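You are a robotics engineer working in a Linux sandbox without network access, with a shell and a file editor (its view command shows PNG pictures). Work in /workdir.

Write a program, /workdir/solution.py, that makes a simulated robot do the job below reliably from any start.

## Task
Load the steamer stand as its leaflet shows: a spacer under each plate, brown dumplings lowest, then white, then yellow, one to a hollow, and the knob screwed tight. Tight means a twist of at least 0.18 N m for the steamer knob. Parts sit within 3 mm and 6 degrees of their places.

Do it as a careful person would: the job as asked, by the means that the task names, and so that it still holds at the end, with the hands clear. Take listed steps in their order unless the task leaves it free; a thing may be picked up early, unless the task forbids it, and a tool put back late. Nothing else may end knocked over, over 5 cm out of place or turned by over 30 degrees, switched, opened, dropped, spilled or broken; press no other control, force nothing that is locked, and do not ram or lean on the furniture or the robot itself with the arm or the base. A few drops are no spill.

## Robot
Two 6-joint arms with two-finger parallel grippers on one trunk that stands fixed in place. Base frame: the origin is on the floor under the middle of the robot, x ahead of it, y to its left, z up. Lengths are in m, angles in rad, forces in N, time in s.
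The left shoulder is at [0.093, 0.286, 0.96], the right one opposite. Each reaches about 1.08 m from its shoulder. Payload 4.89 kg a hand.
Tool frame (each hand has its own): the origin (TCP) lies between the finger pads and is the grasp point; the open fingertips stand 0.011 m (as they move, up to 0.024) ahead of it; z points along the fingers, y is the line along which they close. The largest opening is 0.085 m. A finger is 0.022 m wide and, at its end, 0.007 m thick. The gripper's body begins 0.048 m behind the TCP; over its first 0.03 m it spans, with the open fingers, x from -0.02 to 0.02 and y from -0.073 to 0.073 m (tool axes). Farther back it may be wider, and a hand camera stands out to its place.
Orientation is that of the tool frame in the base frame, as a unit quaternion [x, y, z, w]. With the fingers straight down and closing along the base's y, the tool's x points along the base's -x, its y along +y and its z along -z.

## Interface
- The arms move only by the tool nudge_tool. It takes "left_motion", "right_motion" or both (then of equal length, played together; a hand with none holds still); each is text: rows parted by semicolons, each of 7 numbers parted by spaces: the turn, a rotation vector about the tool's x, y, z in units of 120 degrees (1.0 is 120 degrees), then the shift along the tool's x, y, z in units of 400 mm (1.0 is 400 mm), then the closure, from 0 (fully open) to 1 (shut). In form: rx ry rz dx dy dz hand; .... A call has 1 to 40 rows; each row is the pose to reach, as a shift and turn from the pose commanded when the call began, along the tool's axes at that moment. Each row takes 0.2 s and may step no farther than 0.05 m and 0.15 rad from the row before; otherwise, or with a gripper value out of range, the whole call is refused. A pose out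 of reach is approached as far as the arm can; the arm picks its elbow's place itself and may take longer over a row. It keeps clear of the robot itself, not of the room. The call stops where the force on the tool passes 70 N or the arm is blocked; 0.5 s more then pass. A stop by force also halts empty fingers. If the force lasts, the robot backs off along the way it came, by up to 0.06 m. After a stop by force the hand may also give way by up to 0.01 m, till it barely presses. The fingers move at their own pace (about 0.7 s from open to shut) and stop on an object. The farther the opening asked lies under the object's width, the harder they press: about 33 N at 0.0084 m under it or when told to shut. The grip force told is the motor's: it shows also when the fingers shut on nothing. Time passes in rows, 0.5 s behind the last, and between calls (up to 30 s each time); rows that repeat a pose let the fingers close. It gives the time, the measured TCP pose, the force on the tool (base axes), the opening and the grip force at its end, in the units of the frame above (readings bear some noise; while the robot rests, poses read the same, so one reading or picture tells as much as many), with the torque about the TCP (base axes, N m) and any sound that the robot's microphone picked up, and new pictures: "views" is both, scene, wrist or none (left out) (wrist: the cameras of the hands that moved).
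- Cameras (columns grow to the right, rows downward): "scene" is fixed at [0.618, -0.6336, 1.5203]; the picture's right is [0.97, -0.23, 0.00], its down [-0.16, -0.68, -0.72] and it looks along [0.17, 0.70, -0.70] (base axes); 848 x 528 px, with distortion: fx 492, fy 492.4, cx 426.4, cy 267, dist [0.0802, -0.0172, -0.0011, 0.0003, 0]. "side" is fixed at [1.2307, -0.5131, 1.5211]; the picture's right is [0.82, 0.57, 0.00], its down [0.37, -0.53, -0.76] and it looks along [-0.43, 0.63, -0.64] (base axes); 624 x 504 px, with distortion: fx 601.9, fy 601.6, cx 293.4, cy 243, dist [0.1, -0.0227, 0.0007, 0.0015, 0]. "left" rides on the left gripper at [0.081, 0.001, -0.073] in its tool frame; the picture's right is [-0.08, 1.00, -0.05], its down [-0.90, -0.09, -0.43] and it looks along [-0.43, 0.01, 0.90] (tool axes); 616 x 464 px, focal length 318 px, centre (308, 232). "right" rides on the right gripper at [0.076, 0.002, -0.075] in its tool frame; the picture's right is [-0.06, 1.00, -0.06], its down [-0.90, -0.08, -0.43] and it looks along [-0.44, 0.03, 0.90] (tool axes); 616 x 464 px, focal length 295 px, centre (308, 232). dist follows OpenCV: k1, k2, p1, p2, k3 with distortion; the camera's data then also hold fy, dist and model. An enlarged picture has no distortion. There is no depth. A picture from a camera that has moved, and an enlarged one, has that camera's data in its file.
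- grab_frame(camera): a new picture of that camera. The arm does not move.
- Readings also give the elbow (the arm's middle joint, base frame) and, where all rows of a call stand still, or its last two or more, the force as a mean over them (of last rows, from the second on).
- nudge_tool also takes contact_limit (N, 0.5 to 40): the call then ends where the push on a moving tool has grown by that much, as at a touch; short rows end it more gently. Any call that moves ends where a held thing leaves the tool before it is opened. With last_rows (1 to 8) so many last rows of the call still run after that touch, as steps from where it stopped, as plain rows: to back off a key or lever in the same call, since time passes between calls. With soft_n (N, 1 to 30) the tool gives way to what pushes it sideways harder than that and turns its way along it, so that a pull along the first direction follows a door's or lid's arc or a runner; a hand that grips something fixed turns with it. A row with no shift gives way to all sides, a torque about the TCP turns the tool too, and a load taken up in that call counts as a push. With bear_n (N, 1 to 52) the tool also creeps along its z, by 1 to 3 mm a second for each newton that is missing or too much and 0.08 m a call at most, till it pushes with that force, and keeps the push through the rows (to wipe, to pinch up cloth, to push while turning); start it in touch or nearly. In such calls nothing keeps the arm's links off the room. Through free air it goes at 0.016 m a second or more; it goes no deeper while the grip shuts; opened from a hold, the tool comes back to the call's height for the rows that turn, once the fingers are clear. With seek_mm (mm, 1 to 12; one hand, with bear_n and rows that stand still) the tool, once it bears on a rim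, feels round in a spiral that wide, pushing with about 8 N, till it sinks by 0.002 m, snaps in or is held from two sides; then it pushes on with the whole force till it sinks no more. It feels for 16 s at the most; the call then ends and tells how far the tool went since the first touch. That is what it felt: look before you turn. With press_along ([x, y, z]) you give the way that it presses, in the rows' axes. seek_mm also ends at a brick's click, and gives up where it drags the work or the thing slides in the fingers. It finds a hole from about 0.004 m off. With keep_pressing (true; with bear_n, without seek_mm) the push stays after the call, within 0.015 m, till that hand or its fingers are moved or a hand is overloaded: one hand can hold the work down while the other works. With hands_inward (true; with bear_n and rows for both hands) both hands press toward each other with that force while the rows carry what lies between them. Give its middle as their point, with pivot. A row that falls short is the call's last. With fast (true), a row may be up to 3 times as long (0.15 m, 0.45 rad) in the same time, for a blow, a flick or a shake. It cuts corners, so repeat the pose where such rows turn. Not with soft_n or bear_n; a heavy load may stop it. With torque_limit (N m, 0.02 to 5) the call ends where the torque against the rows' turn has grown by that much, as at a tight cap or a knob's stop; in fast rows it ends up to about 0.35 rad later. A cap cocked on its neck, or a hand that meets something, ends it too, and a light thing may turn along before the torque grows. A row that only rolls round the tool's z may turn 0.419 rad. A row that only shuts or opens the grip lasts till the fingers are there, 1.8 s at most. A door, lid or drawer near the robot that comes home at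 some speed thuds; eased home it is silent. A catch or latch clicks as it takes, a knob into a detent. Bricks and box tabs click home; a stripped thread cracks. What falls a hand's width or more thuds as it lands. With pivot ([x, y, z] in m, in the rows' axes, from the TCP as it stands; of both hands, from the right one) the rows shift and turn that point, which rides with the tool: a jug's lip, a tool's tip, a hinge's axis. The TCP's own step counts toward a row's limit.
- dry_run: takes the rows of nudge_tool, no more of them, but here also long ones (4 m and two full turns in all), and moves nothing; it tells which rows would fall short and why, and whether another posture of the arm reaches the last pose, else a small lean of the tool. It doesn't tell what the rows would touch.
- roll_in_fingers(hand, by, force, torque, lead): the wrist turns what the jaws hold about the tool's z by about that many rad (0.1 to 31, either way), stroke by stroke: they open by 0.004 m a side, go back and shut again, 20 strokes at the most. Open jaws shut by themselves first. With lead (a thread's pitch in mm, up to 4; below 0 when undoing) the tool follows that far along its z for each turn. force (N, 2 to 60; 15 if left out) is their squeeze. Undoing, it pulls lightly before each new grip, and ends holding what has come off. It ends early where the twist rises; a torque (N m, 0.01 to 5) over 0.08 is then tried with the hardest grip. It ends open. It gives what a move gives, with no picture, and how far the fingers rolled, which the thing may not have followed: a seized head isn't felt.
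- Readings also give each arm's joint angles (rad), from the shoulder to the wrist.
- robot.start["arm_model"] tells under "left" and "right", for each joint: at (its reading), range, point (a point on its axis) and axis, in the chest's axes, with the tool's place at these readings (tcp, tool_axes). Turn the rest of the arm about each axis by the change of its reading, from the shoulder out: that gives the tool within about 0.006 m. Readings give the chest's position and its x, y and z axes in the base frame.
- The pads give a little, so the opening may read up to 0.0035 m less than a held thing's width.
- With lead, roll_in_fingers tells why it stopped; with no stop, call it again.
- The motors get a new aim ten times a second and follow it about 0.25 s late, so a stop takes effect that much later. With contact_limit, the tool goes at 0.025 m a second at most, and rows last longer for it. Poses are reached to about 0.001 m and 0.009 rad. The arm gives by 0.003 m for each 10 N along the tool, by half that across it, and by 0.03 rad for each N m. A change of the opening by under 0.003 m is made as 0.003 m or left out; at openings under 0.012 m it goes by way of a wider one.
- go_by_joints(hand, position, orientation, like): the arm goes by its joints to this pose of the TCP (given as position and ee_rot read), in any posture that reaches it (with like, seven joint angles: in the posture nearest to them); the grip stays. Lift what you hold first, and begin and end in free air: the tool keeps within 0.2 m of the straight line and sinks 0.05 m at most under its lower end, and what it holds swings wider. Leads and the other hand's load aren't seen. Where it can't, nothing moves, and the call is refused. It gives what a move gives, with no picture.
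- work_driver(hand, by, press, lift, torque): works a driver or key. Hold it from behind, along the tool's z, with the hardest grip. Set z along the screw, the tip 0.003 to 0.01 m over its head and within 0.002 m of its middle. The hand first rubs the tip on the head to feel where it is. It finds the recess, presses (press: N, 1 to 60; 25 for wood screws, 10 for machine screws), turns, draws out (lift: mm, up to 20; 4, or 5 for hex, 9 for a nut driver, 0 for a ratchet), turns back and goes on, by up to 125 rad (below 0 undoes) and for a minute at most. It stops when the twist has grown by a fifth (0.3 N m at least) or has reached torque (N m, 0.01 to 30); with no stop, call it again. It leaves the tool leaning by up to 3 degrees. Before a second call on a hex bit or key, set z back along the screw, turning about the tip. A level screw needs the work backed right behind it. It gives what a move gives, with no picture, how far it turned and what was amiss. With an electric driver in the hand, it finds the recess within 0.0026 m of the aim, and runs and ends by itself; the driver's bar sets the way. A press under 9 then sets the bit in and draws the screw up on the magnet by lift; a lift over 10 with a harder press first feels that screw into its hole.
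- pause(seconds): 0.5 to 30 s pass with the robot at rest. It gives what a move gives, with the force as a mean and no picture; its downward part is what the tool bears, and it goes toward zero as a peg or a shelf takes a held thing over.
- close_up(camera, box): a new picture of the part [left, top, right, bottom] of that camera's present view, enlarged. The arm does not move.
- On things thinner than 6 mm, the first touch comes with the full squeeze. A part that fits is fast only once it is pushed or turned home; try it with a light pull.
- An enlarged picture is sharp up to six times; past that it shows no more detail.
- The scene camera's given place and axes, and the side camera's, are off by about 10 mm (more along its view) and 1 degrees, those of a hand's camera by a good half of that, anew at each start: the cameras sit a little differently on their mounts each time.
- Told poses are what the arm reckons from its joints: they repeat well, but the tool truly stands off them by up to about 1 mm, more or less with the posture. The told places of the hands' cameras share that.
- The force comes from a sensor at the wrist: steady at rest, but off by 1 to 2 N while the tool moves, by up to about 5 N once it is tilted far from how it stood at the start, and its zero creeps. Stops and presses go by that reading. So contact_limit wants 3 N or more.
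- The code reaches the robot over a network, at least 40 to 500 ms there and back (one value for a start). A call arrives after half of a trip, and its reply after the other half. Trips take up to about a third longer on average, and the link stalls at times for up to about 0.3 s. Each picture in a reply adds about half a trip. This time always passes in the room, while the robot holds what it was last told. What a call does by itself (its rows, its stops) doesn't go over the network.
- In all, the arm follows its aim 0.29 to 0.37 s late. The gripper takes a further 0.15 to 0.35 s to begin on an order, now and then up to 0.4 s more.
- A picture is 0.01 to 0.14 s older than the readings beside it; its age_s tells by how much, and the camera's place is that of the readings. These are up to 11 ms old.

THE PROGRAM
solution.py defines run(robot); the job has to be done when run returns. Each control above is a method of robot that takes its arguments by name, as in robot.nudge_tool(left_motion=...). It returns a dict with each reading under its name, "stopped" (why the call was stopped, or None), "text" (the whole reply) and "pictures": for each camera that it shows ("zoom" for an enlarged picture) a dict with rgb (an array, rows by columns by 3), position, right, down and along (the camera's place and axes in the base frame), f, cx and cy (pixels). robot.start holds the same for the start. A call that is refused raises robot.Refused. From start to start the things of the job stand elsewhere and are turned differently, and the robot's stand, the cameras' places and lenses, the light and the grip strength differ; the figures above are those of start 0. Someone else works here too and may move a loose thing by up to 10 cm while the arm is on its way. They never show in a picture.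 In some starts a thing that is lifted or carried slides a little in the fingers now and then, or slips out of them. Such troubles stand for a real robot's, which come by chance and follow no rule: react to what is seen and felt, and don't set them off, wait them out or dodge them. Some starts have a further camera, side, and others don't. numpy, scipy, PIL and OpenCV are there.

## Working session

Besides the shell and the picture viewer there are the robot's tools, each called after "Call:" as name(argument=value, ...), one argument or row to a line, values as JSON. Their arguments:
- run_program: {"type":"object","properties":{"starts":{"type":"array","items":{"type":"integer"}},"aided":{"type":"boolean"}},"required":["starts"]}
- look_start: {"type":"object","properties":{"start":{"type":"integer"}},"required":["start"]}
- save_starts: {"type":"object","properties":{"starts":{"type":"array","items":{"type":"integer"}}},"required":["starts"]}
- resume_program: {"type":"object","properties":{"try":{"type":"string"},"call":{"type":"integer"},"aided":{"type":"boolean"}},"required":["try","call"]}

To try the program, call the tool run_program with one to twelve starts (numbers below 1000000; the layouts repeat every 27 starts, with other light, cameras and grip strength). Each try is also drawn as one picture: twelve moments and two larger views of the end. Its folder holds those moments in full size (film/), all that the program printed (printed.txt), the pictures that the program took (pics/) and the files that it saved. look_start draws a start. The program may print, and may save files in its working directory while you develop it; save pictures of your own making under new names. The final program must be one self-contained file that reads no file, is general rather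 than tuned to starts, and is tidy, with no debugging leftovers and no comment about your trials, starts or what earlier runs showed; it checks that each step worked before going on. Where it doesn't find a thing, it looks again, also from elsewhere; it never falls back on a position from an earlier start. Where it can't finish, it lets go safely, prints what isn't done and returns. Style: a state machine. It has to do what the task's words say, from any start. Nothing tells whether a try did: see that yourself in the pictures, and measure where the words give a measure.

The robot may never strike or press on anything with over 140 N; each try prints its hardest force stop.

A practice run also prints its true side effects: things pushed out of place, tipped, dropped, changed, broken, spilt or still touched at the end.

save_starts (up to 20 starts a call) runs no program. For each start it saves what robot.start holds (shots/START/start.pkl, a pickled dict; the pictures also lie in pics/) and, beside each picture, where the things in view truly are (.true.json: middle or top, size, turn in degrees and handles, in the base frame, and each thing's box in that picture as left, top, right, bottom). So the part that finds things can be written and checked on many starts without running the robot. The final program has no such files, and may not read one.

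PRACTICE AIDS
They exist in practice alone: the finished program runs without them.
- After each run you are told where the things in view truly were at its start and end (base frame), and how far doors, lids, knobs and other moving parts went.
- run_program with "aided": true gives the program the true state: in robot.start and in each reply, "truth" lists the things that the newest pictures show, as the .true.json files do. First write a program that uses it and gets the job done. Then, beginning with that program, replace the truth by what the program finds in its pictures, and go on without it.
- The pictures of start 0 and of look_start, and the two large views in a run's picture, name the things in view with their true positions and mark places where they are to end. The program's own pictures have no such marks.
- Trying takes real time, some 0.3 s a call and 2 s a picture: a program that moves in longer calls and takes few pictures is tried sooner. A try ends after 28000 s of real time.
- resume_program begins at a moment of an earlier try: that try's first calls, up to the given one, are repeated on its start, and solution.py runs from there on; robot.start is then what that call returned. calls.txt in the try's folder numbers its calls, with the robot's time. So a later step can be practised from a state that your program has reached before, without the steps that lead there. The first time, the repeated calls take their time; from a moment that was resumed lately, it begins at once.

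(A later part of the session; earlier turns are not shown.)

```bash
cd /workdir/dev && cat src/50_plan.py src/20_cal.py
```

```text
# ---------------------------------------------------------------- planning

HOVER = 0.06
FINGER_PLAY = 5 * MM
HOLLOW_DEPTH = 9.4 * MM
ANY_LEAN = np.array([0, 15, -15, 28, -28, 36, -37, 45, -45, -52, -58]) * DEG


@dataclasses.dataclass
class Errand:
    """One arm takes a thing to one of the seats, which are on the stand if it loads, else on the table."""
    arm: Arm
    thing: Thing
    pick: Pose
    seats: list
    loads: bool


def loading_leans(shape):
    """The leans of the hand against the thing's axis at which it can be loaded, best first."""
    if shape.soft:
        return np.array([0, 8, -8, 16, -16, 24, -24, 32]) * DEG
    return np.array([0] if shape is KNOB else [38, 35, 43]) * DEG


def grips(thing, leans):
    """Poses of the tool on the thing, each with a name for its kind and a cost.

    The leans count from the thing's axis, or from the vertical if it lies.
    """
    bite = 9 * MM

    def pinching(point, axes):
        return Pose(point - axes[:, 2] * (fingertip(thing.width) - bite), axes)

    if thing.lies:
        for lean, side, rise in itertools.product(leans, (1, -1), np.array([0, 3, 6]) * MM):
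            pose = pinching(thing.waist + rise * UP, attitude(bearing(side * thing.pose.axis), lean))
            yield pose, (thing, lean, side, rise), 2 * rise / MM
        return
    for lean, (rank, height) in itertools.product(leans, enumerate(thing.shape.grips * thing.scale)):
        grip = pinching(UP * (height + 0.011 * abs(np.sin(lean)) + bite * np.cos(lean)), attitude(0, lean))
        for pose in thing.spins(2 * np.pi, (15 if thing.shape.soft else 10) * DEG):
            yield pose @ grip, (lean, height), (15 if thing.shape.soft else 6) * abs(lean - leans[0]) + 8 * rank


class Planner:
    """Chooses grips, places and routes at which the arms keep clear of everything known."""

    def __init__(self, body, bench):
        self.body, self.bench = body, bench

    def clearances(self, balls, things):
        """How far the balls keep from the ground and from each thing near them, as they come from above."""
        points, radii, bench = balls[:, :3], balls[:, 3], self.bench
        ground = bench.table + np.minimum(bench.relief[bench.grid.index(points)], 0.32)
        gaps = [np.min(points[:, 2] - radii - ground)]
        middles = np.reshape([thing.middle for thing in things], (-1, 3))
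        for thing, middle, distances in zip(things, middles, cdist(middles[:, :2], points[:, :2])):
            near = np.maximum(distances, points[:, 2] - middle[2]) - radii < thing.extent + 0.02
            if near.any():
                passing = np.maximum(points[near], (-np.inf, -np.inf, thing.waist[2]))
                gaps.append(np.min(thing.distance(passing) - radii[near]))
        return np.array(gaps)

    def strain(self, arm, pose, thing, things, rise=HOVER):
        """The cost of having the hand at this pose, opened round the thing; infinite where it cannot be."""
        if pose.axis[2] > -0.5 or not (arm.reaches(pose) and arm.reaches(pose.shifted(rise * UP))):
            return np.inf
        gap = thing.width + 2 * FINGER_PLAY
        ahead = pose.shifted(pose.axis * (fingertip(thing.width) - fingertip(gap)))
        gaps = self.clearances(arm.balls(ahead, gap), things) / MM
        if gaps.min() < 0.5:
            return np.inf
        yaw = bearing(-pose.axes[:, 0])
        return np.sum(np.maximum(8 - gaps, 0) ** 2) / 6 + 1.2 * abs(wrap(yaw - arm.azimuth(pose)))

    def picks(self, arm, thing, leans, things):
        """The grips that the arm can take: (cost, pose, kind of grip)."""
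        if norm(level(thing.middle - arm.base)) < 1.12:
            for pose, kind, cost in grips(thing, leans):
                cost += self.strain(arm, pose, thing, things)
                if cost < np.inf:
                    yield cost, pose, kind

    def set_down(self, errand, hold, target):
        """The tool's pose that has the held thing at the target pose, and the pose it comes down from."""
        thing, pose = errand.thing.at_pose(target), target @ hold.inverse()
        floor = thing.lowest + (errand.loads and thing.shape.soft) * HOLLOW_DEPTH * thing.scale
        tips = pose.map(np.array([(side * 0.011, 0, fingertip(thing.width)) for side in (1, -1)]))
        pose = pose.shifted(UP * max(floor + 1.5 * MM - tips[:, 2].min(), 0.4 * MM))
        over_rod = errand.loads and not thing.shape.soft
        return pose, pose.shifted(UP * (self.bench.stand.top[2] + 8 * MM - target.at[2] if over_rod else 0.04))

    def placing(self, errand, hold):
        """The best pose for the held thing on one of its seats, with its cost.

        A plate goes in line with the one below, and a thing that is set aside goes upright, as far as the hand can.
        """
        thing, crown = errand.thing, self.bench.crown
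        things, best = self.bench.things(without=[thing]), (np.inf, None)
        if not errand.loads:
            choices = [(15, tilt, tilt) for tilt in ((0, 12, 25, 40, 60, 75, 88, 105) if thing.shape.radius < 0.03 else (0,))]
        else:
            choices = [(90, 0, 0), (10, 0, 20)] if thing.shape is crown.shape else [(15, 0, 0)]
        for step, tilt, extra in choices:
            tipping = Pose(np.zeros(3), turn(-np.sign(hold.axis[0]) * tilt * DEG * hold.axes[1]))
            tipping = tipping.shifted(-UP * thing.at_pose(tipping).lowest)
            for seat in errand.seats:
                for upright in thing.at_pose(Pose(seat, crown.pose.righted().axes)).spins(2 * np.pi, step * DEG):
                    pose, above = self.set_down(errand, hold, upright @ tipping)
                    cost = extra + self.strain(errand.arm, pose, thing, things, above.at[2] + 0.02 - pose.at[2])
                    if cost < best[0]:
                        best = cost, upright @ tipping
            if best[1]:
                break
        return best

    def errand(self, candidates, seats, loads):
        """The cheapest way to take one of the things to one of the seats, or None."""
        options = []
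        for arm, thing in itertools.product(self.body.arms, candidates):
            leans = loading_leans(thing.shape) if loads else ANY_LEAN
            stretch = 12 * norm(level(thing.middle - arm.base))
            options += [(cost + stretch, kind, Errand(arm, thing, pose, seats, loads))
                        for cost, pose, kind in self.picks(arm, thing, leans, self.bench.things(without=[thing]))]
        least, best, placings = np.inf, None, {}
        for cost, kind, errand in sorted(options, key=lambda option: option[0]):
            if cost >= least:
                break
            key = errand.arm, errand.pick if errand.thing.shape is PLATE and loads else kind
            if key not in placings:
                placings[key] = self.placing(errand, errand.pick.inverse() @ errand.thing.pose)[0]
            if cost + placings[key] < least:
                least, best = cost + placings[key], errand
        return best

    def free_spots(self, radius, things):
        """Places on the bare table with that much room about them."""
        bench = self.bench
        spots = np.array([(x, y, bench.table) for x in np.arange(0.5, 1, 0.015) for y in np.arange(-0.6, 0.5, 0.015)])
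        free = bench.room[bench.grid.index(spots)] > radius
        for thing in things:
            free &= norm(level(spots - thing.middle)) > radius + thing.radius + 0.06 * (thing.shape is STAND)
        return spots[free]

    def can_pick(self, arm, thing, things):
        return any(True for _ in self.picks(arm, thing, loading_leans(thing.shape), things))

    def loaded_stand(self, spot):
        """The stand and its highest plate, as they will be at that spot."""
        scale = self.bench.scale
        top_seat = spot + UP * scale * (COLLAR_HEIGHT + 3 * SPACER.height + 2 * PLATE.height)
        return [Thing(STAND, Pose(spot), scale), Thing(PLATE, Pose(top_seat), scale)]

    def stand_errand(self):
        """Moves the stand, or clears its place, if the arms can load it elsewhere with less handling; else None."""
        bench, stand, arms = self.bench, self.bench.stand, self.body.arms
        room = PLATE.radius * bench.scale + 0.012

        def awkwardness(arm, thing):
            plumb = thing.shape not in (SPACER, PLATE)
            if norm(level(thing.middle - arm.base)) > (0.99 if plumb else 1.05):
                return np.ones(len(spots))
            return np.interp(norm(level(spots - arm.base)), (0.84, 0.89) if plumb else (0.88, 1.06), (0, 1))

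        def in_the_way(thing):
            return elsewhere & (norm(level(spots - thing.middle)) < room + thing.radius)

        def hemmed_in(thing, k):
            things = bench.things(without=[stand, thing]) + self.loaded_stand(spots[k])
            return not in_the_way(thing)[k] and not any(self.can_pick(arm, thing, things) for arm in arms)

        spots = np.vstack([stand.pose.at, self.free_spots(room, [t for t in bench.loose if t.shape is PLATE])])
        elsewhere = np.arange(len(spots)) > 0
        reach = np.min([norm(level(spots - arm.base)) for arm in arms], 0)
        costs = 50 * (reach > 0.865) + 2 * norm(spots - spots[0]) + 0.6 * elsewhere
        for thing in bench.loose:
            costs += np.maximum(np.min([awkwardness(arm, thing) for arm in arms], 0), in_the_way(thing))
        options = [(costs[k] + sum((4 if thing.shape.soft else 1) * hemmed_in(thing, k) for thing in bench.loose), k)
                   for k in spread_out(spots, costs, 0.04, 10)]
        for _, k in sorted(options):
            hindrances = [thing for thing in bench.loose if in_the_way(thing)[k] or (not k and hemmed_in(thing, k))]
            if hindrances or not k:
                errand = next(filter(None, (self.aside_errand(thing, spots[k]) for thing in hindrances)), None)
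            else:
                errand = self.errand([stand], [spots[k]], loads=False)
            if errand or not k:
                return errand
        return None

    def aside_errand(self, thing, stand_spot):
        """Sets the thing down where it can be taken for a stand at that spot; None if that cannot be done."""
        arms, things = self.body.arms, self.bench.things(without=[thing]) + self.loaded_stand(stand_spot)
        loader = min(arms, key=lambda arm: norm(stand_spot - arm.base))
        spots = self.free_spots(thing.radius + 0.025, things)
        costs = norm(spots - thing.middle) + sum(
            (8 if arm is loader else 2) * np.maximum(norm(level(spots - arm.base)) - 0.86, 0) for arm in arms)
        for k in spread_out(spots, costs, 0.05, 12):
            if self.can_pick(loader, thing.at_pose(Pose(spots[k])), things):
                errand = self.errand([thing], [spots[k]], loads=False)
                if errand:
                    return errand
        return None

    def next_errand(self):
        """Loads the next thing, or else stands it up, brings it into reach or takes a neighbour out of its way."""
        bench, shape = self.bench, self.bench.still_to_load()[0]
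        strays = [thing for thing in bench.loose if bench.is_on_stand(thing)]
        candidates = strays[:1] or [thing for thing in bench.loose if thing.shape is shape]
        if not candidates:
            raise Setback(f"no loose {shape.name} is seen")
        ready = [thing for thing in candidates if thing.shape is shape and not thing.lies]
        errand = self.errand(ready, bench.seats(), loads=True) if len(strays) < 2 else None
        neighbours = sorted(bench.loose, key=lambda thing: min(norm(thing.middle - c.middle) for c in candidates))
        for thing in neighbours[:len(candidates) + 3]:
            errand = errand or self.aside_errand(thing, bench.stand.pose.at)
        if not errand:
            raise Setback(f"no arm can take a {candidates[0].shape.name}")
        return errand

    def viewpoints(self, arm, thing):
        """Poses of the hand from which its camera sees the thing closely, from several sides."""
        poses = []
        for yaw in bearing(thing.middle - arm.base) + np.array([-125, -45, 45, 125]) * DEG:
            for height in np.arange(0.11, 0.3, 0.03):
                pose = arm.within_reach(Pose(thing.middle + height * UP - 0.04 * heading(yaw), attitude(yaw, 8 * DEG)))
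                if self.clearances(arm.balls(pose, FULL_GAP), self.bench.things()).min() > 0.018:
                    poses.append(pose)
                    break
        return poses

    def route(self, arm, goal, load=None, without=()):
        """Waypoints to the goal at the least height that is clear; load is the held thing in the tool's frame."""
        start, things = arm.pose(), self.bench.things(without)
        cargo = load.hull() if load else np.zeros((0, 3))

        def clear(pose):
            balls = np.r_[arm.balls(pose, max(arm.gap(), arm.opening)), np.c_[pose.map(cargo), np.zeros(len(cargo))]]
            return self.clearances(balls, things).min() > 15 * MM

        for height in max(start.at[2], goal.at[2]) + np.arange(0, 0.32, 0.016):
            ends = start.at_height(height), goal.at_height(height)
            if height > self.bench.table + 0.33 or all(map(clear, arm.path(ends, 0.02, ends[0]))):
                break
        return [ends[0], ends[0], ends[1], ends[1], goal]


def spread_out(spots, costs, apart, count):
    """The indices of the cheapest spots that lie at least so far apart."""
    chosen = []
    for k in np.argsort(costs):
        if len(chosen) < count and all(norm(spots[k] - spots[other]) > apart for other in chosen):
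            chosen.append(k)
    return chosen

# ---------------------------------------------------------------- calibration on the table's grain

class Grid:
    """A raster over the ground within the arms' reach: columns along x, rows along y."""
    LOW, HIGH = np.array([0.42, -0.95]), np.array([1.3, 0.95])

    def __init__(self, cell):
        self.cell = cell
        self.size = tuple(int(n) for n in np.round((self.HIGH - self.LOW) / cell))
        self.to_ground = np.array([[cell, 0, self.LOW[0]], [0, cell, self.LOW[1]], [0, 0, 1]])

    def places(self):
        return np.stack(np.meshgrid(*map(np.arange, self.size)), -1) * self.cell + self.LOW

    def index(self, points):
        cells = np.round((points[..., :2] - self.LOW) / self.cell).astype(int)
        cells = np.clip(cells, 0, np.array(self.size) - 1)
        return cells[..., 1], cells[..., 0]

    def from_above(self, picture, layer, z):
        """A layer of a picture as it would lie on the level z; zero where it is not seen."""
        matrix = picture.homography(z) @ self.to_ground
        flat = cv2.warpPerspective(layer.astype(np.float32), matrix, self.size,
                                   flags=cv2.INTER_LINEAR | cv2.WARP_INVERSE_MAP)
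        columns, rows = np.arange(self.size[0]), np.arange(self.size[1])[:, None]
        flat[matrix[2, 0] * columns + matrix[2, 1] * rows + matrix[2, 2] < 0.02] = 0
        return flat


def pixel_grid(picture):
    return np.stack(np.meshgrid(*map(np.arange, picture.rgb.shape[1::-1])), -1)


def tones(picture, blur=1.0):
    """Per pixel, as logarithms: brightness, and green and blue over red."""
    logs = np.log(cv2.GaussianBlur(picture.rgb.astype(np.float32), (0, 0), blur) + 6)
    return logs.mean(2), logs[..., 1:] - logs[..., :1]


def table_mask(picture, z):
    """The pixels that have the hue which is most common before the robot."""
    hue = tones(picture, 1.5)[1]
    ground = picture.on_level(pixel_grid(picture), z)
    ahead = (ground[..., 0] > 0.6) & (ground[..., 0] < 1.05) & (np.abs(ground[..., 1]) < 0.6)
    counts, edges, _ = np.histogram2d(*hue[ahead].T, 100, [[-1, 1], [-1, 1]])
    peak = np.unravel_index(cv2.GaussianBlur(counts, (0, 0), 1.5).argmax(), counts.shape)
    return norm(hue - (edges[list(peak)] + 0.01)) < 0.1


def table_grain(picture, grid, z):
    """The table's fine mottle from above, and where it is seen."""
    near = norm(picture.on_level(pixel_grid(picture), z) - picture.pose.at) < 0.7
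    mask = cv2.erode((table_mask(picture, z) & near).astype(np.uint8), np.ones((7, 7)), borderValue=0)
    seen = (grid.from_above(picture, mask, z) > 0.99).astype(np.float32)
    flat = grid.from_above(picture, np.log(picture.rgb.mean(2) + 6), z) * seen
    fine, coarse = (cv2.GaussianBlur(flat, (0, 0), s) / (cv2.GaussianBlur(seen, (0, 0), s) + 1e-6)
                    for s in (1.2, 5))
    return np.clip(fine - coarse, -0.04, 0.04) * seen, seen


def table_height_by_parallax(first, second, guess):
    """The table's height from two pictures taken a level shift apart."""
    grid = Grid(1.5 * MM)
    spectra = [np.fft.rfft2(table_grain(picture, grid, guess)[0]) for picture in (first, second)]
    match = np.fft.irfft2(spectra[1] * spectra[0].conj(), grid.size[::-1])
    match = ndimage.maximum_filter(match, 5, mode="wrap")
    eye, shift = first.pose.at[2], (second.pose.at - first.pose.at)[:2]
    heights = guess + np.arange(-0.15, 0.15, MM)
    cells = np.round(np.outer((guess - heights) / (eye - heights), shift) / grid.cell).astype(int)
    scores = match[cells[:, 1], cells[:, 0]]
    return np.median(heights[scores == scores.max()])


def match_grain(pictures, z, search):
    """Pixels that show the same spot of the table: (picture, picture, pixels, pixels) for each pair."""
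    grid, half = Grid(MM), 24
    grains = [table_grain(picture, grid, z) for picture in pictures]
    whole = [cv2.blur(seen, (2 * half, 2 * half))[::40, ::40] > 0.9 for _, seen in grains]
    pairs = []
    for i, j in itertools.combinations(range(len(pictures)), 2):
        spots, wide, found = np.argwhere(whole[i] & whole[j]) * 40, half + search, []
        spots = spots[np.all((spots >= wide) & (spots < np.array(grid.size[::-1]) - wide), 1)]
        for v, u in spots[::len(spots) // 40 + 1]:
            score = cv2.matchTemplate(grains[j][0][v - wide:v + wide + 1, u - wide:u + wide + 1],
                                      grains[i][0][v - half:v + half + 1, u - half:u + half + 1],
                                      cv2.TM_CCOEFF_NORMED)
            _, best, _, (a, b) = cv2.minMaxLoc(score)
            if best > 0.4 and 0 < min(a, b) and max(a, b) < 2 * search:
                found.append((u, v, u + a - search + peak_offset(*score[b, a - 1:a + 2]),
                              v + b - search + peak_offset(*score[b - 1:b + 2, a])))
        if len(found) > 3:
            found = np.array(found)
            pairs.append((i, j, *(apply_homography(pictures[k].homography(z) @ grid.to_ground, cells)
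                                  for k, cells in ((i, found[:, :2]), (j, found[:, 2:])))))
    return pairs


def peak_offset(before, peak, after):
    return 0.5 * (before - after) / np.minimum(before - 2 * peak + after, -1e-9)


def calibrate(arms, pictures, z):
    """Fits the cameras' mounts and the joints' zeros; returns the table's height and the misfit."""
    arm_spread = np.r_[6 * MM, 6 * MM, 10 * MM, [0.012] * 3, [0.002] * 5]
    picture_spread = np.r_[[0.15 * MM] * 3, [0.0004] * 3]

    def adopt(values):
        for arm, errors in zip(arms, values[1:23].reshape(2, 11) * arm_spread):
            arm.mount_error, arm.joint_errors = Pose(errors[:3], turn(errors[3:6])), errors[6:]
        for picture in pictures:
            picture.correct()
        return z + values[0] * 0.03

    def spots(values):
        """Where the matched pixels fall on the table, as seen in the first and the second picture."""
        height = adopt(values)
        back = np.linalg.inv([picture.homography(height, picture.pose @ Pose(jitter[:3], turn(jitter[3:])))
                              for picture, jitter in zip(pictures, values[23:].reshape(-1, 6) * picture_spread)])
        mapped = np.einsum("snij,snj->sni", back[source][..., :2], pixels) + back[source][..., 2]
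        return mapped[..., :2] / mapped[..., 2:]

    def misses(values):
        return np.subtract(*spots(values))

    def slopes(values):
        matrix, steps = np.zeros((source.shape[1], 2, len(values))), 1e-3 * np.eye(len(values))
        present, rows = spots(values), np.arange(source.shape[1])
        for k in range(23):
            matrix[:, :, k] = np.subtract(*(spots(values + steps[k]) - present))
        for k in range(23, 29):
            first, second = spots(values + steps[k::6].sum(0)) - present
            matrix[rows, :, k + 6 * source[0]], matrix[rows, :, k + 6 * source[1]] = first, -second
        return matrix / 1e-3

    values = np.zeros(23 + 6 * len(pictures))
    for search, tolerances in ((30, (30, 10, 3, 1)), (5, (1, 0.5, 0.3, 0.3))):
        pairs = match_grain(pictures, adopt(values), search)
        if len(pairs) < len(pictures):
            raise Setback("the table's grain is not seen in enough pictures")
        source = np.concatenate([np.full((len(a), 2), (i, j)) for i, j, a, _ in pairs]).T
        pixels = np.concatenate([np.stack(pair[2:]) for pair in pairs], 1)
        for tolerance in np.array(tolerances) * MM:
            miss = misses(values)
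            weights = 1 / np.hypot(tolerance, norm(miss))[:, None]
            matrix = (slopes(values) * weights[..., None]).reshape(-1, len(values))
            values -= np.linalg.solve(matrix.T @ matrix + np.eye(len(values)),
                                      matrix.T @ (miss * weights).ravel() + values)
    misfit = np.median(norm(misses(values)))
    for arm in arms:
        mounts = [p.told_tool.inverse() @ p.told for p in pictures if p.arm is arm]
        arm.mount = Pose(np.mean([m.at for m in mounts], 0),
                         Rotation.from_matrix([m.axes for m in mounts]).mean().as_matrix()) @ arm.mount_error
    return adopt(values), misfit
```

```bash
cd /workdir/dev && for f in hook.py hook2.py x4.py x3.py ed.py tape.py show.py t10.py t11.py t13.py tp.py tr.py; do echo "=== $f"; cat $f; done; ls /workdir /workdir/runs | head -150
```

```text
=== hook.py

# ======================= dev hook
import pickle as _pk, time as _time, sys as _sys
np.set_printoptions(precision=4, suppress=True, linewidth=200)
_LOG=open('log.txt','w')
def log(*a):
    print(*a,file=_LOG); _LOG.flush()
class Tap:
    """records every call and reply"""
    def __init__(s,r):
        s._r=r; s.start=r.start; s.Refused=r.Refused; s._f=open('tape.pkl','wb'); s.n=0; s.truth=r.start.get('truth'); s._dump('start',{},r.start)
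    def _dump(s,name,kw,rep):
        rep=dict(rep)
        if rep.get('pictures'): rep['pictures']={k:{a:b for a,b in p.items() if a!='rgb'} for k,p in rep['pictures'].items()}
        _pk.dump((s.n,name,kw,rep),s._f); s._f.flush()
    def __getattr__(s,name):
        def f(**kw):
            rep=getattr(s._r,name)(**kw); s.n+=1; s._dump(name,kw,rep)
            if rep.get('truth'): s.truth=rep['truth']
            extra=[x[:150] for x in rep['text'].split('\n') if not x.startswith(('left_','right_','time_s','chest','left joints','right joints','taken')) and 'times; it has' not in x]
            if extra: log('   #%d %s t=%s:'%(s.n,name,rep.get('time_s')),' | '.join(x.split('; the commanded')[0] for x in extra))
            return rep
        return f
=== hook2.py

import traceback as _tb
_NAMES={'steamer stand':STAND,'spacer tube':SPACER,'steamer plate':PLATE,'jaggery dumpling':BROWN,'rice dumpling':WHITE,'saffron dumpling':YELLOW,'steamer knob':KNOB}
_G={'state':'','k':0}
def _overlay(p,things,others,size=308):
    c=p.project(np.mean([t.middle for t in things],0)); r=min(max(max(t.extent for t in things)*p.pixels_per_metre(things[0].middle)*1.5,4),310); k=size/(2*r); o=np.clip(c,[r,min(r,232)],[616-r,max(464-r,232)])-r
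    im=cv2.warpAffine(np.ascontiguousarray(p.rgb[...,::-1]),np.array([[k,0,-k*o[0]],[0,k,-k*o[1]]]),(size,size),flags=cv2.INTER_LINEAR)
    im=(255*(im/255.)**0.8).astype(np.uint8)
    for t in things:
        P,N=t.outline(p); v=visible(P,p,list(things)+list(others))
        for u in (p.project(P[v])-o)*k: cv2.circle(im,tuple(int(x) for x in np.round(u*16)),14,(255,255,0),-1,cv2.LINE_AA,4)
    return im
def _vs_truth(t):
    c=[x for x in (_G['tap'].truth or []) if _NAMES.get(x['name']) is t.shape]
    if not c: return ''
    x=min(c,key=lambda x:norm(np.array(x['centre'])-t.middle)); d=(t.middle-x['centre'])*1e3
    return 'truth: d=%s tilt=%s'%(np.round(d,1),x.get('tilt')) if norm(d)<40 else ''
_fit0=Fit.__init__
def _fit(self,things,pictures,rows,others=(),*a,**kw):
    _fit0(self,things,pictures,rows,others,*a,**kw); _G['k']+=1; t=self.thing
    log('  fit%d %s%s q=%.2f at %s moved %s tilt %.1f'%(_G['k'],t.shape.name[:6],'+%d'%(len(things)-1) if len(things)>1 else '',self.quality,np.round(t.middle,4),np.round((t.middle-things[0].middle)*1e3,1),t.pose.tilt/DEG),_vs_truth(t))
    if pictures: cv2.imwrite('f%03d_%s_%s.jpg'%(_G['k'],_G['state'],t.shape.name[:5]),np.hstack([_overlay(p,self.things,others) for p in pictures[:2]]))
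    ser=lambda L:[(x.shape.name,x.pose.at,x.pose.axes,x.scale) for x in L]
    _pk.dump(dict(k=_G['k'],state=_G['state'],things=ser(things),others=ser(others),rows=rows,pics=[p.n for p in pictures],out=ser(self.things),q=self.quality,truth=_G['tap'].truth),_G['fits']); _G['fits'].flush()
Fit.__init__=_fit
_pic0=Picture.__init__
def _pic(self,*a): _pic0(self,*a); self.n=_G['tap'].n
Picture.__init__=_pic
def _wrap(name):
    f=getattr(Job,name)
    def g(self):
        _G['state']=name; t=_time.process_time(); log('%s  #%d t=%s'%(name.upper(),_G['tap'].n,self.body.readings['time_s']))
        try: r=f(self)
        except Exception as e: log('  !!',repr(e) if isinstance(e,Setback) else _tb.format_exc()); raise
        finally:
            if name in('calibrate','survey') and self.bench:
                b=self.bench; _pk.dump(dict(table=b.table,scale=b.scale,relief=np.float16(b.relief),room=np.float16(b.room),n=len(b.stack),things=[(x.shape.name,x.pose.at,x.pose.axes,x.scale) for x in b.things()],arms=[(a.mount_error.at,a.mount_error.axes,a.joint_errors,a.mount.at,a.mount.axes,a.table_colour) for a in self.body.arms]),open('bench%04d.pkl'%_G['tap'].n,'wb'))
        e=self.errand
        if name=='plan' and e: log('  ',e.arm.name,e.thing.shape.name,np.round(e.thing.middle,3),'att',np.round(attitude_angles(e.pick.axes)/DEG),'load' if e.loads else 'aside %s'%np.round(e.seats[0],3),'cpu %.1f'%(_time.process_time()-t))
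        if name in('grasp','carry','lower'): log('   gap %.1f squeeze %.1f force %s att %s'%(e.arm.gap()*1e3,e.arm.squeeze(),e.arm.reading('ft_force'),np.round(attitude_angles(e.arm.pose().axes)/DEG,1)))
        return r
    setattr(Job,name,g)
for _s in State:
    if _s is not State.DONE: _wrap(_s.name.lower())
_DROPS={}
def _carry(self,f=Job.carry):
    e=self.errand; k=(e.thing.shape.name[0],len(self.bench.stack))
    if e.loads and k[1] in _DROPS:
        h=_DROPS.pop(k[1]); arm=e.arm; log('  INJECTED DROP',k,h)
        if h<0: self.travel(arm,arm.aim().at_height(self.bench.crown.top[2]-h+0.03).shifted(level(self.bench.stand.middle-e.thing.middle)+(0.02,-0.045,0)))
        else: arm.move(arm.aim().shifted(UP*(h-0.025)))
        arm.move(arm.aim().turned(turn(arm.aim().axes[:,1]*-0.5),arm.aim().at))
        arm.move(arm.aim().shifted((-0.01,0.01,0.01)),opening=e.thing.width+0.006,step=0.005); self.measure_hold()
    return f(self)
Job.carry=_carry
def run(robot):
    _G['tap']=Tap(robot); _G['fits']=open('fits.pkl','wb')
    try: Job(_G['tap']).run()
    except Exception as e: log(_tb.format_exc()); print('CRASH',repr(e))
=== x4.py

_run0=run
def run(robot):
    k=int(robot.start['left_position'][0]*1e4)%2
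    _DROPS.update([{1:0.06,3:0.06,5:-0.03,9:0.06,15:0.05},{7:-0.06,10:-0.03,16:-0.02,19:0.06}][k]); log('drops',_DROPS); _run0(robot)
=== x3.py

def run(robot):
    _G['tap']=Tap(robot); r=_G['tap']; R=r.start
    def pose(R): return Pose(R['right_position'],Rotation.from_quat(R['right_ee_rot']).as_matrix())
    P0=pose(R); cur=[P0]
    def go(p,step=0.01,settle=0,**k):
        n=max(int(np.ceil(norm(p-cur[0].at)/step)),1); rows=[]
        for i in list(range(1,n+1))+[n]*settle:
            d=cur[0].axes.T@((p-cur[0].at)*i/n)/0.4; rows.append('0 0 0 %f %f %f 1'%tuple(d))
        R=r.nudge_tool(right_motion='; '.join(rows),**k)
        cur[0]=pose(R) if R['stopped'] or 'bear_n' in k else Pose(p,P0.axes); return R
    k=0
    for rad in (0,0.8,0.8,0.8,1.5,1.5,1.5,1.5,2.2,2.2,2.2):
        k+=1; o=rad*MM*heading(np.array(k*2.2)); R=go(P0.at+o,settle=3); f0=np.array(R['right_mean force'])
        R=go(P0.at+o-0.02*UP,step=2*MM,contact_limit=14); s=R['stopped']; R=go(cur[0].at,settle=3)
        print(np.round(o[:2]*1e3,1),np.round((pose(R).at-P0.at)*1e3,1),'!'*bool(s),np.round(np.array(R['right_mean force'])-f0,1))
        go(P0.at+o)
    for rad in (1.5,3,3):
        k+=1; o=rad*MM*heading(np.array(k*2.2)); go(P0.at+o); R=go(P0.at+o-0.006*UP,settle=3); f0=np.array(R['right_mean force']); t=R['time_s']
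        R=go(cur[0].at,settle=2,bear_n=8,seek_mm=5,press_along=list(P0.axes.T@-UP)); s=R['stopped']; R=go(cur[0].at,settle=3)
        print('seek',np.round(o[:2]*1e3,1),np.round((pose(R).at-P0.at)*1e3,1),(s or '')[:150],np.round(np.array(R['right_mean force'])-f0,1),round(R['time_s']-t))
        go(cur[0].at_height(P0.at[2]).at,step=5*MM)
=== ed.py
class Ed:
    def __init__(s,f): s.f='/workdir/dev/'+f; s.s=open(s.f).read()
    def __enter__(s): return s
    def __exit__(s,t,*a):
        if t is None: open(s.f,'w').write(s.s)
    def rep(s,a,b):
        assert a in s.s,('missing',a); s.s=s.s.replace(a,b)
    def span(s,a,b,new):
        i=s.s.index(a); j=s.s.index(b,i+1) if b else len(s.s); s.s=s.s[:i]+new+s.s[j:]
=== tape.py
from common import *
import types,sys
def load_src(parts=None):
    m=types.ModuleType('sol'); sys.modules['sol']=m
    for f in sorted(glob.glob('/workdir/dev/src/*.py')):
        exec(compile(open(f).read(),f,'exec'),m.__dict__)
    return m
def read_tape(d):
    T=[];f=open(d+'/tape.pkl','rb')
    while True:
        try: T.append(pickle.load(f))
        except Exception: break
    files=sorted((x for x in glob.glob(d+'/pics/*.png') if not os.path.basename(x).startswith('000_')),key=lambda x:int(os.path.basename(x).split('_')[0]))
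    k=0
    for n,name,kw,rep in T:
        for c,p in (rep.get('pictures') or {}).items():
            if name=='start': p['file']=f'{d}/pics/000_{c}.png'
            else:
                while k<len(files) and not files[k].endswith(f'_{c}.png'): k+=1
                p['file']=files[k] if k<len(files) else None;k+=1
    return T
def withrgb(p): return dict(p,rgb=cv2.imread(p['file'])[...,::-1])
def offline(S,d):
    """body + list of (n, Picture maker)"""
    T=read_tape(d); st=dict(T[0][3]); st['pictures']={c:withrgb(p) for c,p in st['pictures'].items()}
    body=S.Body(types.SimpleNamespace(start=st)); P={}; rd=st
    for n,name,kw,rep in T[1:]:
        if 'left_position' in rep: rd=rep
        if rep.get('pictures') and 'camera' in kw:
            def mk(rd=rd,kw=kw,rep=rep):
                body.readings=rd; p=S.Picture(getattr(body,kw['camera']),withrgb(list(rep['pictures'].values())[0])); p.truth=rep.get('truth'); return p
            P[n]=mk
    return body,P,T
def calibrated(S,d):
    body,P,T=offline(S,d); pics=[P[n]() for n in sorted(P)[:16]]; c=f'/workdir/dev/cache/{os.path.basename(d)}.pkl'
    if not os.path.exists(c):
        z=np.mean([S.table_height_by_parallax(pics[k],pics[k+2],0.77) for k in(0,1)]); z,e=S.calibrate(body.arms,pics,z)
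        pickle.dump((z,[(a.mount_error,a.joint_errors,a.mount) for a in body.arms]),open(c,'wb'))
    z,A=pickle.load(open(c,'rb'))
    for a,v in zip(body.arms,A): a.mount_error,a.joint_errors,a.mount=v
    for p in pics: p.correct()
    return body,pics,z,P,T
NAMES={'steamer stand':'STAND','spacer tube':'SPACER','steamer plate':'PLATE','jaggery dumpling':'BROWN','rice dumpling':'WHITE','saffron dumpling':'YELLOW','steamer knob':'KNOB'}
def true_things(S,tr,k=None):
    k=k or [t for t in tr if t['name']=='steamer stand'][0]['size'][2]/0.1907
    return [S.Thing(getattr(S,NAMES[t['name']]),S.Pose([*t['centre'][:2],t['foot_top_z'][0]],S.turn(S.UP*t['yaw']*S.DEG)),k) for t in tr if t['name'] in NAMES]
def overlay(S,p,things,others=(),crop=None,size=300,text=None):
    im=np.ascontiguousarray(p.rgb[...,::-1]); o=np.zeros(2); k=1
    if crop:
        c=p.project(things[0].middle); r=max(things[0].extent*p.pixels_per_metre(things[0].middle)*crop,4); k=size/(2*r); o=c-r
        im=cv2.warpAffine(im,np.array([[k,0,-k*o[0]],[0,k,-k*o[1]]]),(size,size),flags=cv2.INTER_CUBIC)
    im=gam(im,0.8)
    for t in things:
        P,N=t.outline(p); v=S.visible(P,p,list(things)+list(others))
        for u in (p.project(P[v])-o)*k: cv2.circle(im,tuple(int(x) for x in np.round(u*16)),20,(255,255,0),-1,cv2.LINE_AA,4)
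    if text: cv2.putText(im,text,(4,24 if not crop else 16),0,0.8 if not crop else 0.5,(0,255,255),2 if not crop else 1)
    return im
def read_pk(f):
    f=open(f,'rb'); L=[]
    while True:
        try: L.append(pickle.load(f))
        except Exception: return L
class Run:
    def __init__(s,S,d):
        s.S=S; s.d=d=glob.glob('/workdir/runs/'+d)[0] if not d.startswith('/') else d; s.body,s.P,s.T=offline(S,d); s.SH={x.name:x for x in (S.STAND,S.SPACER,S.PLATE,S.KNOB,*S.DUMPLINGS)}
        s.b=b=pickle.load(open(sorted(glob.glob(d+'/bench*.pkl'))[0],'rb'))
        for a,v in zip(s.body.arms,b['arms']): a.mount_error,a.joint_errors,a.mount,a.table_colour=S.Pose(*v[:2]),v[2],S.Pose(*v[3:5]),v[5]
        s.fits={f['k']:f for f in read_pk(d+'/fits.pkl')}; s.name=d.split('start')[-1]
    def things(s,L): return [s.S.Thing(s.SH[n],s.S.Pose(a,x),k) for n,a,x,k in L]
    def pics(s,L): return [s.P[n]() for n in L]
    def bench(s,i=0):
        S=s.S; b=pickle.load(open(sorted(glob.glob(s.d+'/bench*.pkl'))[i],'rb')); B=S.Bench(b['table']); B.scale,B.relief,B.room,B.grid=b['scale'],np.float64(b['relief']),np.float64(b['room']),S.Grid(0.0015)
        L=s.things(b['things']); B.stack,B.loose=L[:b['n']],L[b['n']:]; return B
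    def true(s,f,t):
        c=[x for x in (f['truth'] or []) if getattr(s.S,NAMES.get(x['name'],'UP')) is t.shape]
        x=min(c,key=lambda x:np.linalg.norm(x['centre']-t.middle),default=None)
        return x if x and np.linalg.norm(x['centre']-t.middle)<0.03 else None
=== show.py
import sys; sys.path.insert(0,'/workdir/dev')
from common import *
fs=[f for p in sys.argv[1:] for f in sorted(glob.glob('/workdir/runs/'+p))]; ims=[]
for f in fs:
    im=cv2.imread(f); 
    if im.shape[:2]==(308,308): parts=[im]
    elif im.shape[:2]==(308,616): parts=[im[:,:308].copy(),im[:,308:].copy()]
    else: parts=[im]
    cv2.putText(parts[0],f.split('/')[3].split('start')[-1]+' '+os.path.basename(f)[:-4],(3,16),0,0.55,(0,255,255),1); ims+=parts
n=len(ims); c=min(n,6 if n<=24 else 8); sheet(ims,c,min(ims[0].shape[1],1850//c),'/workdir/pics/a.png')
=== t10.py
# offline planning of whole jobs
from tape import *
import time
S=load_src()
for d in [x for a in sys.argv[1:] for x in sorted(glob.glob('/workdir/runs/'+a))]:
    R=Run(S,d); B=R.bench(); P=S.Planner(R.body,B); out=[]; placed=False; t0=time.time()
    try:
        for i in range(45):
            if not B.still_to_load(): break
            e=None if placed else P.stand_errand(); placed=e is None; e=e or P.next_errand()
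            c,t=P.placing(e,e.pick.inverse()@e.thing.pose); e.thing.pose=t
            out.append(e.arm.name[0].upper()+e.thing.shape.name[:2]+('' if e.loads else '>(%.2f,%.2f)'%tuple(t.at[:2])))
            if e.loads: B.loose.remove(e.thing); B.stack.append(e.thing)
    except S.Setback as x: out.append('FAIL '+str(x))
    print(R.name,' '.join(out),'%.0fs'%(time.time()-t0),flush=True)
=== t11.py
# redo the i-th survey of a run offline:  run:i ...
from tape import *
import time
S=load_src(); ims=[]
for a in sys.argv[1:]:
    d,i=a.split(':'); R=Run(S,d); i=int(i); B=R.bench(i); N=int(sorted(glob.glob(R.d+'/bench*.pkl'))[i][-8:-4])
    ns=[n for n,name,kw,rep in R.T if name=='grab_frame' and n<=N]; ns=ns[:22] if i==0 else ns[-20:]
    O=S.Overview(R.pics(ns),B.table); t0=time.time(); f0=S.Bench.identify_fallen; L=[]
    def f(s,g,p):
        q,t=f0(s,g,p); L.append('%s %.2f %s t%.0f'%(t.shape.name[:2],q,np.round(t.middle,3),t.pose.tilt/S.DEG)); return q,t
    S.Bench.identify_fallen=f; B.survey(O); S.Bench.identify_fallen=f0
    print(a,'%.0fs'%(time.time()-t0),'missing',{s.name:B.missing(s) for s in R.SH.values() if B.missing(s)},'; '.join(L))
    for t in B.doubtful: ims+=[overlay(S,p,[t],B.things([t]),crop=2.5,text=a) for p in O.nearest_pictures(t.top,B.stack)[:3]]
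if ims: sheet(ims,6,300,'/workdir/pics/a.png')
=== t13.py
from tape import *
S=load_src(); MM=1e-3; fb=S.finger_boxes
Rs=[Run(S,d) for d in sorted(glob.glob('/workdir/runs/028*'))]
for m in (0,4,7):
    S.finger_boxes=lambda g:np.r_[fb(g),fb(max(g-2*m*MM,0))]
    out={}
    for R in Rs:
        for k,f in R.fits.items():
            th=R.things(f['things'])[0]
            if f['state']=='grasp' and len(f['rows'])==6 and f['q']>0.5 and abs(f['rows']).max()<0.02 and th.shape is not S.STAND and th.shape is not S.PLATE:
                P=R.pics(f['pics']); O=R.things(f['others'])
                A=S.Fit([th],P,f['rows'],O); B=S.Fit([th],P,R.fits[k+1]['rows'],O)
                out.setdefault(th.shape.name[:1],[]).append((A.quality,B.quality-A.quality,S.norm(A.thing.middle-th.middle)*1e3,S.norm(B.thing.middle-th.middle)*1e3))
    print('margin',m)
    for k,v in out.items(): v=np.array(v); print('  ',k,len(v),'q min %.2f med %.2f | dq max %.2f | shift %.1f/%.1f slid %.1f/%.1f'%(v[:,0].min(),np.median(v[:,0]),v[:,1].max(),np.median(v[:,2]),v[:,2].max(),np.median(v[:,3]),v[:,3].max()))
=== tp.py
import sys
from tape import *
d,h,a,b=sys.argv[1:5]; T=read_tape(glob.glob('/workdir/runs/'+d)[0])
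for n,name,kw,r in T:
    if int(a)<=n<=int(b) and h+'_position' in r: print(n,name[:5],{k:(v if 'motion' not in k else v.count(';')+1) for k,v in kw.items()},r['time_s'],r[h+'_position'],r.get(h+'_mean force',r[h+'_ft_force']),r[h+'_ft_torque'],r[h+'_finger_gap'],r[h+'_finger_force'])
=== tr.py
import sys
from tape import *
T=read_tape(glob.glob('/workdir/runs/'+sys.argv[1])[0]); a,b=int(sys.argv[3]),int(sys.argv[4]); seen=set()
for n,name,kw,r in T:
    for t in r.get('truth') or []:
        k=(tuple(t['centre']),t.get('tilt'))
        if sys.argv[2] in t['name'] and k not in seen:
            seen.add(k)
            if a<=n<=b: print(n,*k,t['yaw'],end=' | ')
print()
/workdir:
__pycache__
dev
pics
runs
shots
solution.py
start0

/workdir/runs:
003_start6
004_start6
005_start6
006_start17
006_start41
006_start6
007_start6
008_start0
008_start15
008_start17
008_start20
008_start24
008_start3
008_start5
008_start7
009_start15
009_start17
009_start24
010_start15
011_start15
011_start17
011_start24
011_start7
012_start1
012_start15
012_start17
012_start2
012_start24
012_start7
013_start1
013_start17
013_start7
014_start1
014_start17
014_start2
014_start7
015_start15
015_start17
015_start2
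016_start15
017_start15
017_start17
017_start2
018_start15
019_start15
019_start17
019_start2
020_start2
022_start1
022_start2
023_start15
023_start17
023_start22
023_start4
024_start17
025_start17
026_start17
027_start17
028_start10
028_start11
028_start12
028_start13
028_start17
028_start4
029_start12
030_start12
```

```bash
cd /workdir && tail -40 solution.py; cat runs/030_start12/printed.txt | cut -c1-400 | head -40; cat runs/029_start12/printed.txt | cut -c1-300 | head -30
```

```text
def show(tag,r):
    print(tag,r['time_s'],r['right_position'],r['right_joint angles'][-1],r['right_ft_force'],r['right_ft_torque'],r['right_finger_gap'],r['right_finger_force'],[x[:140] for x in r['text'].split('\n') if not x.startswith(('left_','right_','time_s','chest','left joints','right joints','taken'))])
def rows(angles,c,dz=0): return '; '.join('0 0 %.5f 0 0 %.5f %.3f'%(a/2.0944,dz/0.4,c) for a in angles)
def truth(robot):
    r=robot.close_up(camera='right',box=[200,200,416,362])
    print([(t['name'][:13],t['centre'],t.get('turn'),{k:v for k,v in t.items() if k not in('name','centre','turn','size','box','handles')}) for t in r['truth'] if 'knob' in t['name'] or 'stand' in t['name']])
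def run(robot):
    for k in range(5):
        r=robot.roll_in_fingers(hand='right',by=31,lead=1.25,torque=0.08); show('roll',r)
        if r['stopped']: break
    truth(robot)
    c=1-r['right_finger_gap']/0.0852
    for k in range(3):
        show('back',robot.nudge_tool(right_motion=rows([-0.3,-0.3],c)))
        show('shut',robot.nudge_tool(right_motion=rows([0,0],1)))
        show('bear',robot.nudge_tool(right_motion=rows([0,0],1,0.0035)))
        show('turn',robot.nudge_tool(right_motion=rows([0.04*i for i in range(1,26)],1),torque_limit=0.3))
        show('open',robot.nudge_tool(right_motion=rows([0,0],c,-0.0035)))
        truth(robot)
roll 962.3 [0.8, -0.03, 0.9458] 2.613 [-1.3, -1.4, -0.8] [0.19, -0.21, 0.01] 0.0439 0.1 ['fingers rolled: 18.326', 'strokes: 7']
roll 1028.6 [0.7999, -0.03, 0.9444] 2.625 [-0.9, -1.0, -0.6] [0.15, -0.16, 0.02] 0.0443 0.1 ['fingers rolled: 15.708', 'strokes: 6']
roll 1054.3 [0.7999, -0.0302, 0.9431] 1.319 [-1.6, -0.9, -0.7] [0.15, -0.25, 0.01] 0.0443 0.0 ['fingers rolled: 2.269', 'strokes: 3', 'stopped: the twist at the wrist rose to the torque asked for']
[('steamer stand', [0.8, -0.03, 0.827], None, {'yaw': 122.0, 'tilt': 0, 'foot_top_z': [0.738, 0.915]})]
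back 1056.2 [0.7998, -0.0302, 0.943] 1.019 [-1.0, -1.2, -0.6] [0.17, -0.19, 0.01] 0.0443 0.0 []
shut 1058.1 [0.7998, -0.0302, 0.943] 1.019 [-1.0, -1.0, -0.4] [0.16, -0.21, 0.03] 0.0295 32.8 []
bear 1059.5 [0.7998, -0.0302, 0.943] 1.019 [-2.0, -1.4, 4.5] [0.19, -0.19, 0.0] 0.0295 32.7 []
turn 1063.8 [0.7998, -0.0302, 0.9429] 1.276 [-1.0, -1.4, 0.4] [0.29, -0.16, -0.23] 0.0295 32.6 ['stopped in row 8 (right hand): the torque grew by the amount asked; the commanded pose is now the measured one']
open 1065.2 [0.7997, -0.0302, 0.9462] 1.274 [-1.2, -1.1, -0.5] [0.15, -0.22, 0.0] 0.0443 0.1 []
[('steamer stand', [0.8, -0.03, 0.827], None, {'yaw': 122.0, 'tilt': 0, 'foot_top_z': [0.738, 0.915]})]
back 1067.0 [0.7997, -0.0302, 0.9462] 0.974 [-1.5, -1.2, -0.7] [0.18, -0.25, 0.01] 0.0443 0.1 []
shut 1068.8 [0.7996, -0.0302, 0.9462] 0.974 [-1.3, -1.3, -0.3] [0.19, -0.22, 0.03] 0.0295 33.0 []
bear 1070.1 [0.7996, -0.0302, 0.9462] 0.974 [-1.7, -1.6, 5.0] [0.19, -0.15, 0.02] 0.0295 32.6 []
turn 1071.6 [0.7996, -0.0302, 0.9462] 1.031 [-1.2, -1.0, -0.9] [0.18, -0.23, -0.26] 0.0295 32.9 ['stopped in row 3 (right hand): the torque grew by the amount asked; the commanded pose is now the measured one']
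open 1073.0 [0.7997, -0.0301, 0.9495] 1.019 [-1.3, -0.6, -0.8] [0.08, -0.2, 0.0] 0.0443 0.1 []
[('steamer stand', [0.8, -0.03, 0.827], None, {'yaw': 123.0, 'tilt': 0, 'foot_top_z': [0.738, 0.915]})]
back 1074.8 [0.7997, -0.0301, 0.9496] 0.717 [-1.9, -1.7, -1.0] [0.24, -0.3, 0.0] 0.0443 0.0 []
shut 1076.6 [0.7996, -0.0301, 0.9496] 0.719 [-1.9, -1.9, -0.6] [0.23, -0.26, 0.02] 0.0295 32.9 []
bear 1077.9 [0.7996, -0.0301, 0.9496] 0.719 [-2.2, -2.2, 4.5] [0.23, -0.22, 0.01] 0.0295 32.9 []
turn 1079.2 [0.7996, -0.0301, 0.9496] 0.742 [-1.1, -0.6, -0.4] [0.14, -0.24, -0.24] 0.0295 32.7 ['stopped in row 3 (right hand): the torque grew by the amount asked; the commanded pose is now the measured one']
open 1080.5 [0.7997, -0.0299, 0.9529] 0.731 [-1.5, -1.2, -0.3] [0.18, -0.23, 0.01] 0.0443 0.1 []
[('steamer stand', [0.8, -0.03, 0.827], None, {'yaw': 123.0, 'tilt': 0, 'foot_top_z': [0.738, 0.915]})]
[('steamer stand', [0.8, -0.03, 0.827], None, {'yaw': 122.0, 'tilt': 0, 'foot_top_z': [0.738, 0.916]})]
roll 960.0 [0.8, -0.0315, 0.9462] 2.606 [-1.1, -1.0, 0.0] [0.14, -0.2, 0.0] 0.0443 0.1 ['fingers rolled: 18.326', 'strokes: 7']
roll 1022.8 [0.8, -0.0315, 0.9438] 2.621 [-1.4, -1.6, -0.5] [0.23, -0.23, 0.0] 0.0443 0.0 ['fingers rolled: 15.708', 'strokes: 6']
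roll 1095.6 [0.8008, -0.0302, 0.9429] 0.998 [-1.1, -1.5, 0.0] [0.22, -0.18, 0.02] 0.0443 0.0 ['fingers rolled: 7.819', 'strokes: 9']
roll 1164.3 [0.8, -0.0305, 0.9426] 2.567 [-0.7, -1.3, -0.6] [0.18, -0.11, 0.02] 0.0443 0.0 ['fingers rolled: 14.155', 'strokes: 7']
roll 1225.3 [0.7998, -0.0291, 0.9426] 0.644 [-1.6, -1.1, -1.0] [0.16, -0.26, 0.01] 0.0443 0.1 ['fingers rolled: 4.381', 'strokes: 7']
[('steamer stand', [0.798, -0.029, 0.827], None, {'yaw': -108.0, 'tilt': 0, 'foot_top_z': [0.738, 0.915]})]
back 1227.4 [0.7998, -0.0291, 0.9426] 0.04 [-1.8, -1.0, -0.2] [0.16, -0.28, 0.02] 0.0443 0.0 []
shut 1229.4 [0.7994, -0.0283, 0.9426] 0.042 [-2.1, 2.1, -0.3] [0.13, -0.26, 0.01] 0.0299 32.6 []
bear 1230.7 [0.7994, -0.0284, 0.9426] 0.04 [-5.5, 1.1, 18.5] [0.1, -0.13, 0.04] 0.0299 32.4 []
turn 1243.2 [0.8006, -0.0304, 0.9074] 1.061 [-1.2, -1.4, 0.0] [0.25, -0.21, -0.16] 0.0284 29.5 ['stopped in row 36 (right hand): the torque grew by the amount asked; the commanded pose is now the measured one']
rest 1245.0 [0.8006, -0.0304, 0.9074] 1.058 [-0.8, -0.8, -0.5] [0.24, -0.25, -0.05] 0.0284 29.8 []
open 1246.8 [0.8009, -0.03, 0.9087] 1.059 [-1.1, 0.3, 2.0] [0.1, -0.23, -0.02] 0.0439 0.1 []
[('steamer stand', [0.798, -0.029, 0.827], None, {'yaw': -107.0, 'tilt': 0, 'foot_top_z': [0.738, 0.915]})]
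back 1248.8 [0.8012, -0.03, 0.9109] 0.463 [-1.8, -0.9, 5.2] [0.14, -0.35, -0.06] 0.0446 0.0 []
shut 1250.8 [0.801, -0.0291, 0.9076] 0.457 [-2.1, 1.4, 1.0] [0.34, -0.06, 0.0] 0.0284 29.8 []
bear 1252.1 [0.8011, -0.0292, 0.9073] 0.457 [-4.6, 0.9, 20.6] [0.24, 0.05, 0.0] 0.0284 29.4 []
turn 1253.4 [0.8015, -0.0301, 0.9073] 0.48 [-3.4, -0.3, 2.8] [0.15, -0.26, -0.13] 0.0281 30.0 ['stopped in row 3 (right hand): the torque grew by the amount asked; the commanded pose is now the measured one']
rest 1255.3 [0.8015, -0.0301, 0.9072] 0.476 [-3.4, -0.4, 2.8] [0.12, -0.28, -0.04] 0.0281 30.0 []
open 1257.0 [0.8018, -0.0301, 0.9084] 0.476 [-1.4, -1.7, 3.8] [0.11, -0.34, 0.03] 0.0439 0.1 []
[('steamer stand', [0.798, -0.03, 0.827], None, {'yaw': -106.0, 'tilt': 0, 'foot_top_z': [0.738, 0.915]})]
```

```bash
cd /workdir && grep -n "SCREW" -B22 -A16 runs/028_start17/log.txt | cut -c1-260 | tail -60
```

```text
519-   gap 36.4 squeeze 1.0 force [0.1, -0.4, -0.2] att [39.7 16.4  0.3]
520-RELEASE  #574 t=924.7
521-INSPECT  #576 t=927.6
522-  fit280 yellow q=0.83 at [ 0.7621 -0.0009  0.9272] moved [-1.1  0.7 -0. ] tilt 0.0 
523-  fit281 knob q=0.35 at [0.7555 0.0427 0.9571] moved [ 0.4 -2.1 -0. ] tilt 0.0 
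524-PLAN  #578 t=927.6
525-   right knob [ 0.695 -0.119  0.769] att [10. -0.  0.] load cpu 0.1
526-APPROACH  #578 t=927.6
527-  fit282 knob q=0.70 at [ 0.6947 -0.1196  0.7694] moved [ 0.  -0.1  0. ] tilt 0.0 
528-GRASP  #581 t=933.0
529-  fit283 knob q=0.73 at [ 0.6948 -0.1195  0.7694] moved [0.1 0.  0. ] tilt 0.0 
530-  fit284 knob q=0.81 at [ 0.6946 -0.1199  0.7945] moved [-0.4  0.1 -0.2] tilt 0.3 
531-  fit285 knob q=0.80 at [ 0.6946 -0.1199  0.7944] moved [-0.4  0.1 -0.3] tilt 0.5 
532-   gap 34.4 squeeze 38.6 force [-0.1, -0.8, -1.2] att [10.2  0.1 -0.1]
533-CARRY  #587 t=940.5
534-  fit286 knob q=0.79 at [0.7557 0.0452 0.9834] moved [0.3 0.  0.3] tilt 0.6 
535-  fit287 knob q=0.81 at [0.7557 0.0452 0.9834] moved [ 0.2 -0.   0.2] tilt 0.9 
536-  fit288 stand+18 q=0.56 at [0.7553 0.0446 0.8521] moved [ 0.1 -0.1 -0. ] tilt 0.0 truth: d=[0.3 0.6 0.1] tilt=0
537-   gap 34.4 squeeze 39.2 force [-0.5, -0.7, 0.3] att [19.7  0.7  0.2]
538-THREAD  #593 t=947.6
539-   #594 nudge_tool t=951.0: stopped in row 12 (right hand): the force on the tool changed by as much as was asked
540-   #595 nudge_tool t=968.4: the right tool went since the first touch: [-0.0019, 0.0043, 0.0001]
541:SCREW  #595 t=968.4
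542-   #596 roll_in_fingers t=1038.4: fingers rolled: 18.326 | strokes: 7
543-   #597 roll_in_fingers t=1104.4: fingers rolled: 15.708 | strokes: 6
544-   #598 roll_in_fingers t=1129.6: fingers rolled: 1.763 | strokes: 3 | stopped: the twist at the wrist rose to the torque asked for
545-   #599 roll_in_fingers t=1142.8: fingers rolled: 0.0 | strokes: 2 | stopped: the twist at the wrist rose to the torque asked for
546-RELEASE  #599 t=1142.8
547-INSPECT  #601 t=1145.4
548-  fit289 knob q=0.74 at [0.7528 0.0487 0.9571] moved [-2.5  4.  -0. ] tilt 0.0 
549-  !! Setback('the knob is not seen in its place')
550-RECOVER  #603 t=1145.4
551-SURVEY  #605 t=1152.2
552-  fit290 stand+18 q=0.56 at [0.7536 0.0482 0.8521] moved [-1.7  3.5 -0. ] tilt 0.0 truth: d=[0.6 0.2 0.1] tilt=0
553-  fit291 stand+18 q=0.15 at [1.091  0.236  0.8521] moved [335.7 191.4  -0. ] tilt 0.0 
554-  fit292 stand+18 q=0.16 at [1.0231 0.0653 0.8521] moved [267.8  20.6  -0. ] tilt 0.0 
555-  fit293 yellow q=0.71 at [0.7993 0.0513 0.9272] moved [-1.1 -1.5 -0. ] tilt 0.0 
556-  fit294 yellow q=0.74 at [0.7505 0.0933 0.9272] moved [ 1.6 -1.7 -0. ] tilt 0.0 
557-  fit295 yellow q=0.81 at [0.7053 0.0422 0.9272] moved [-1.4 -1.4 -0. ] tilt 0.0 truth: d=[ 0.3  0.2 -0.8] tilt=0
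```

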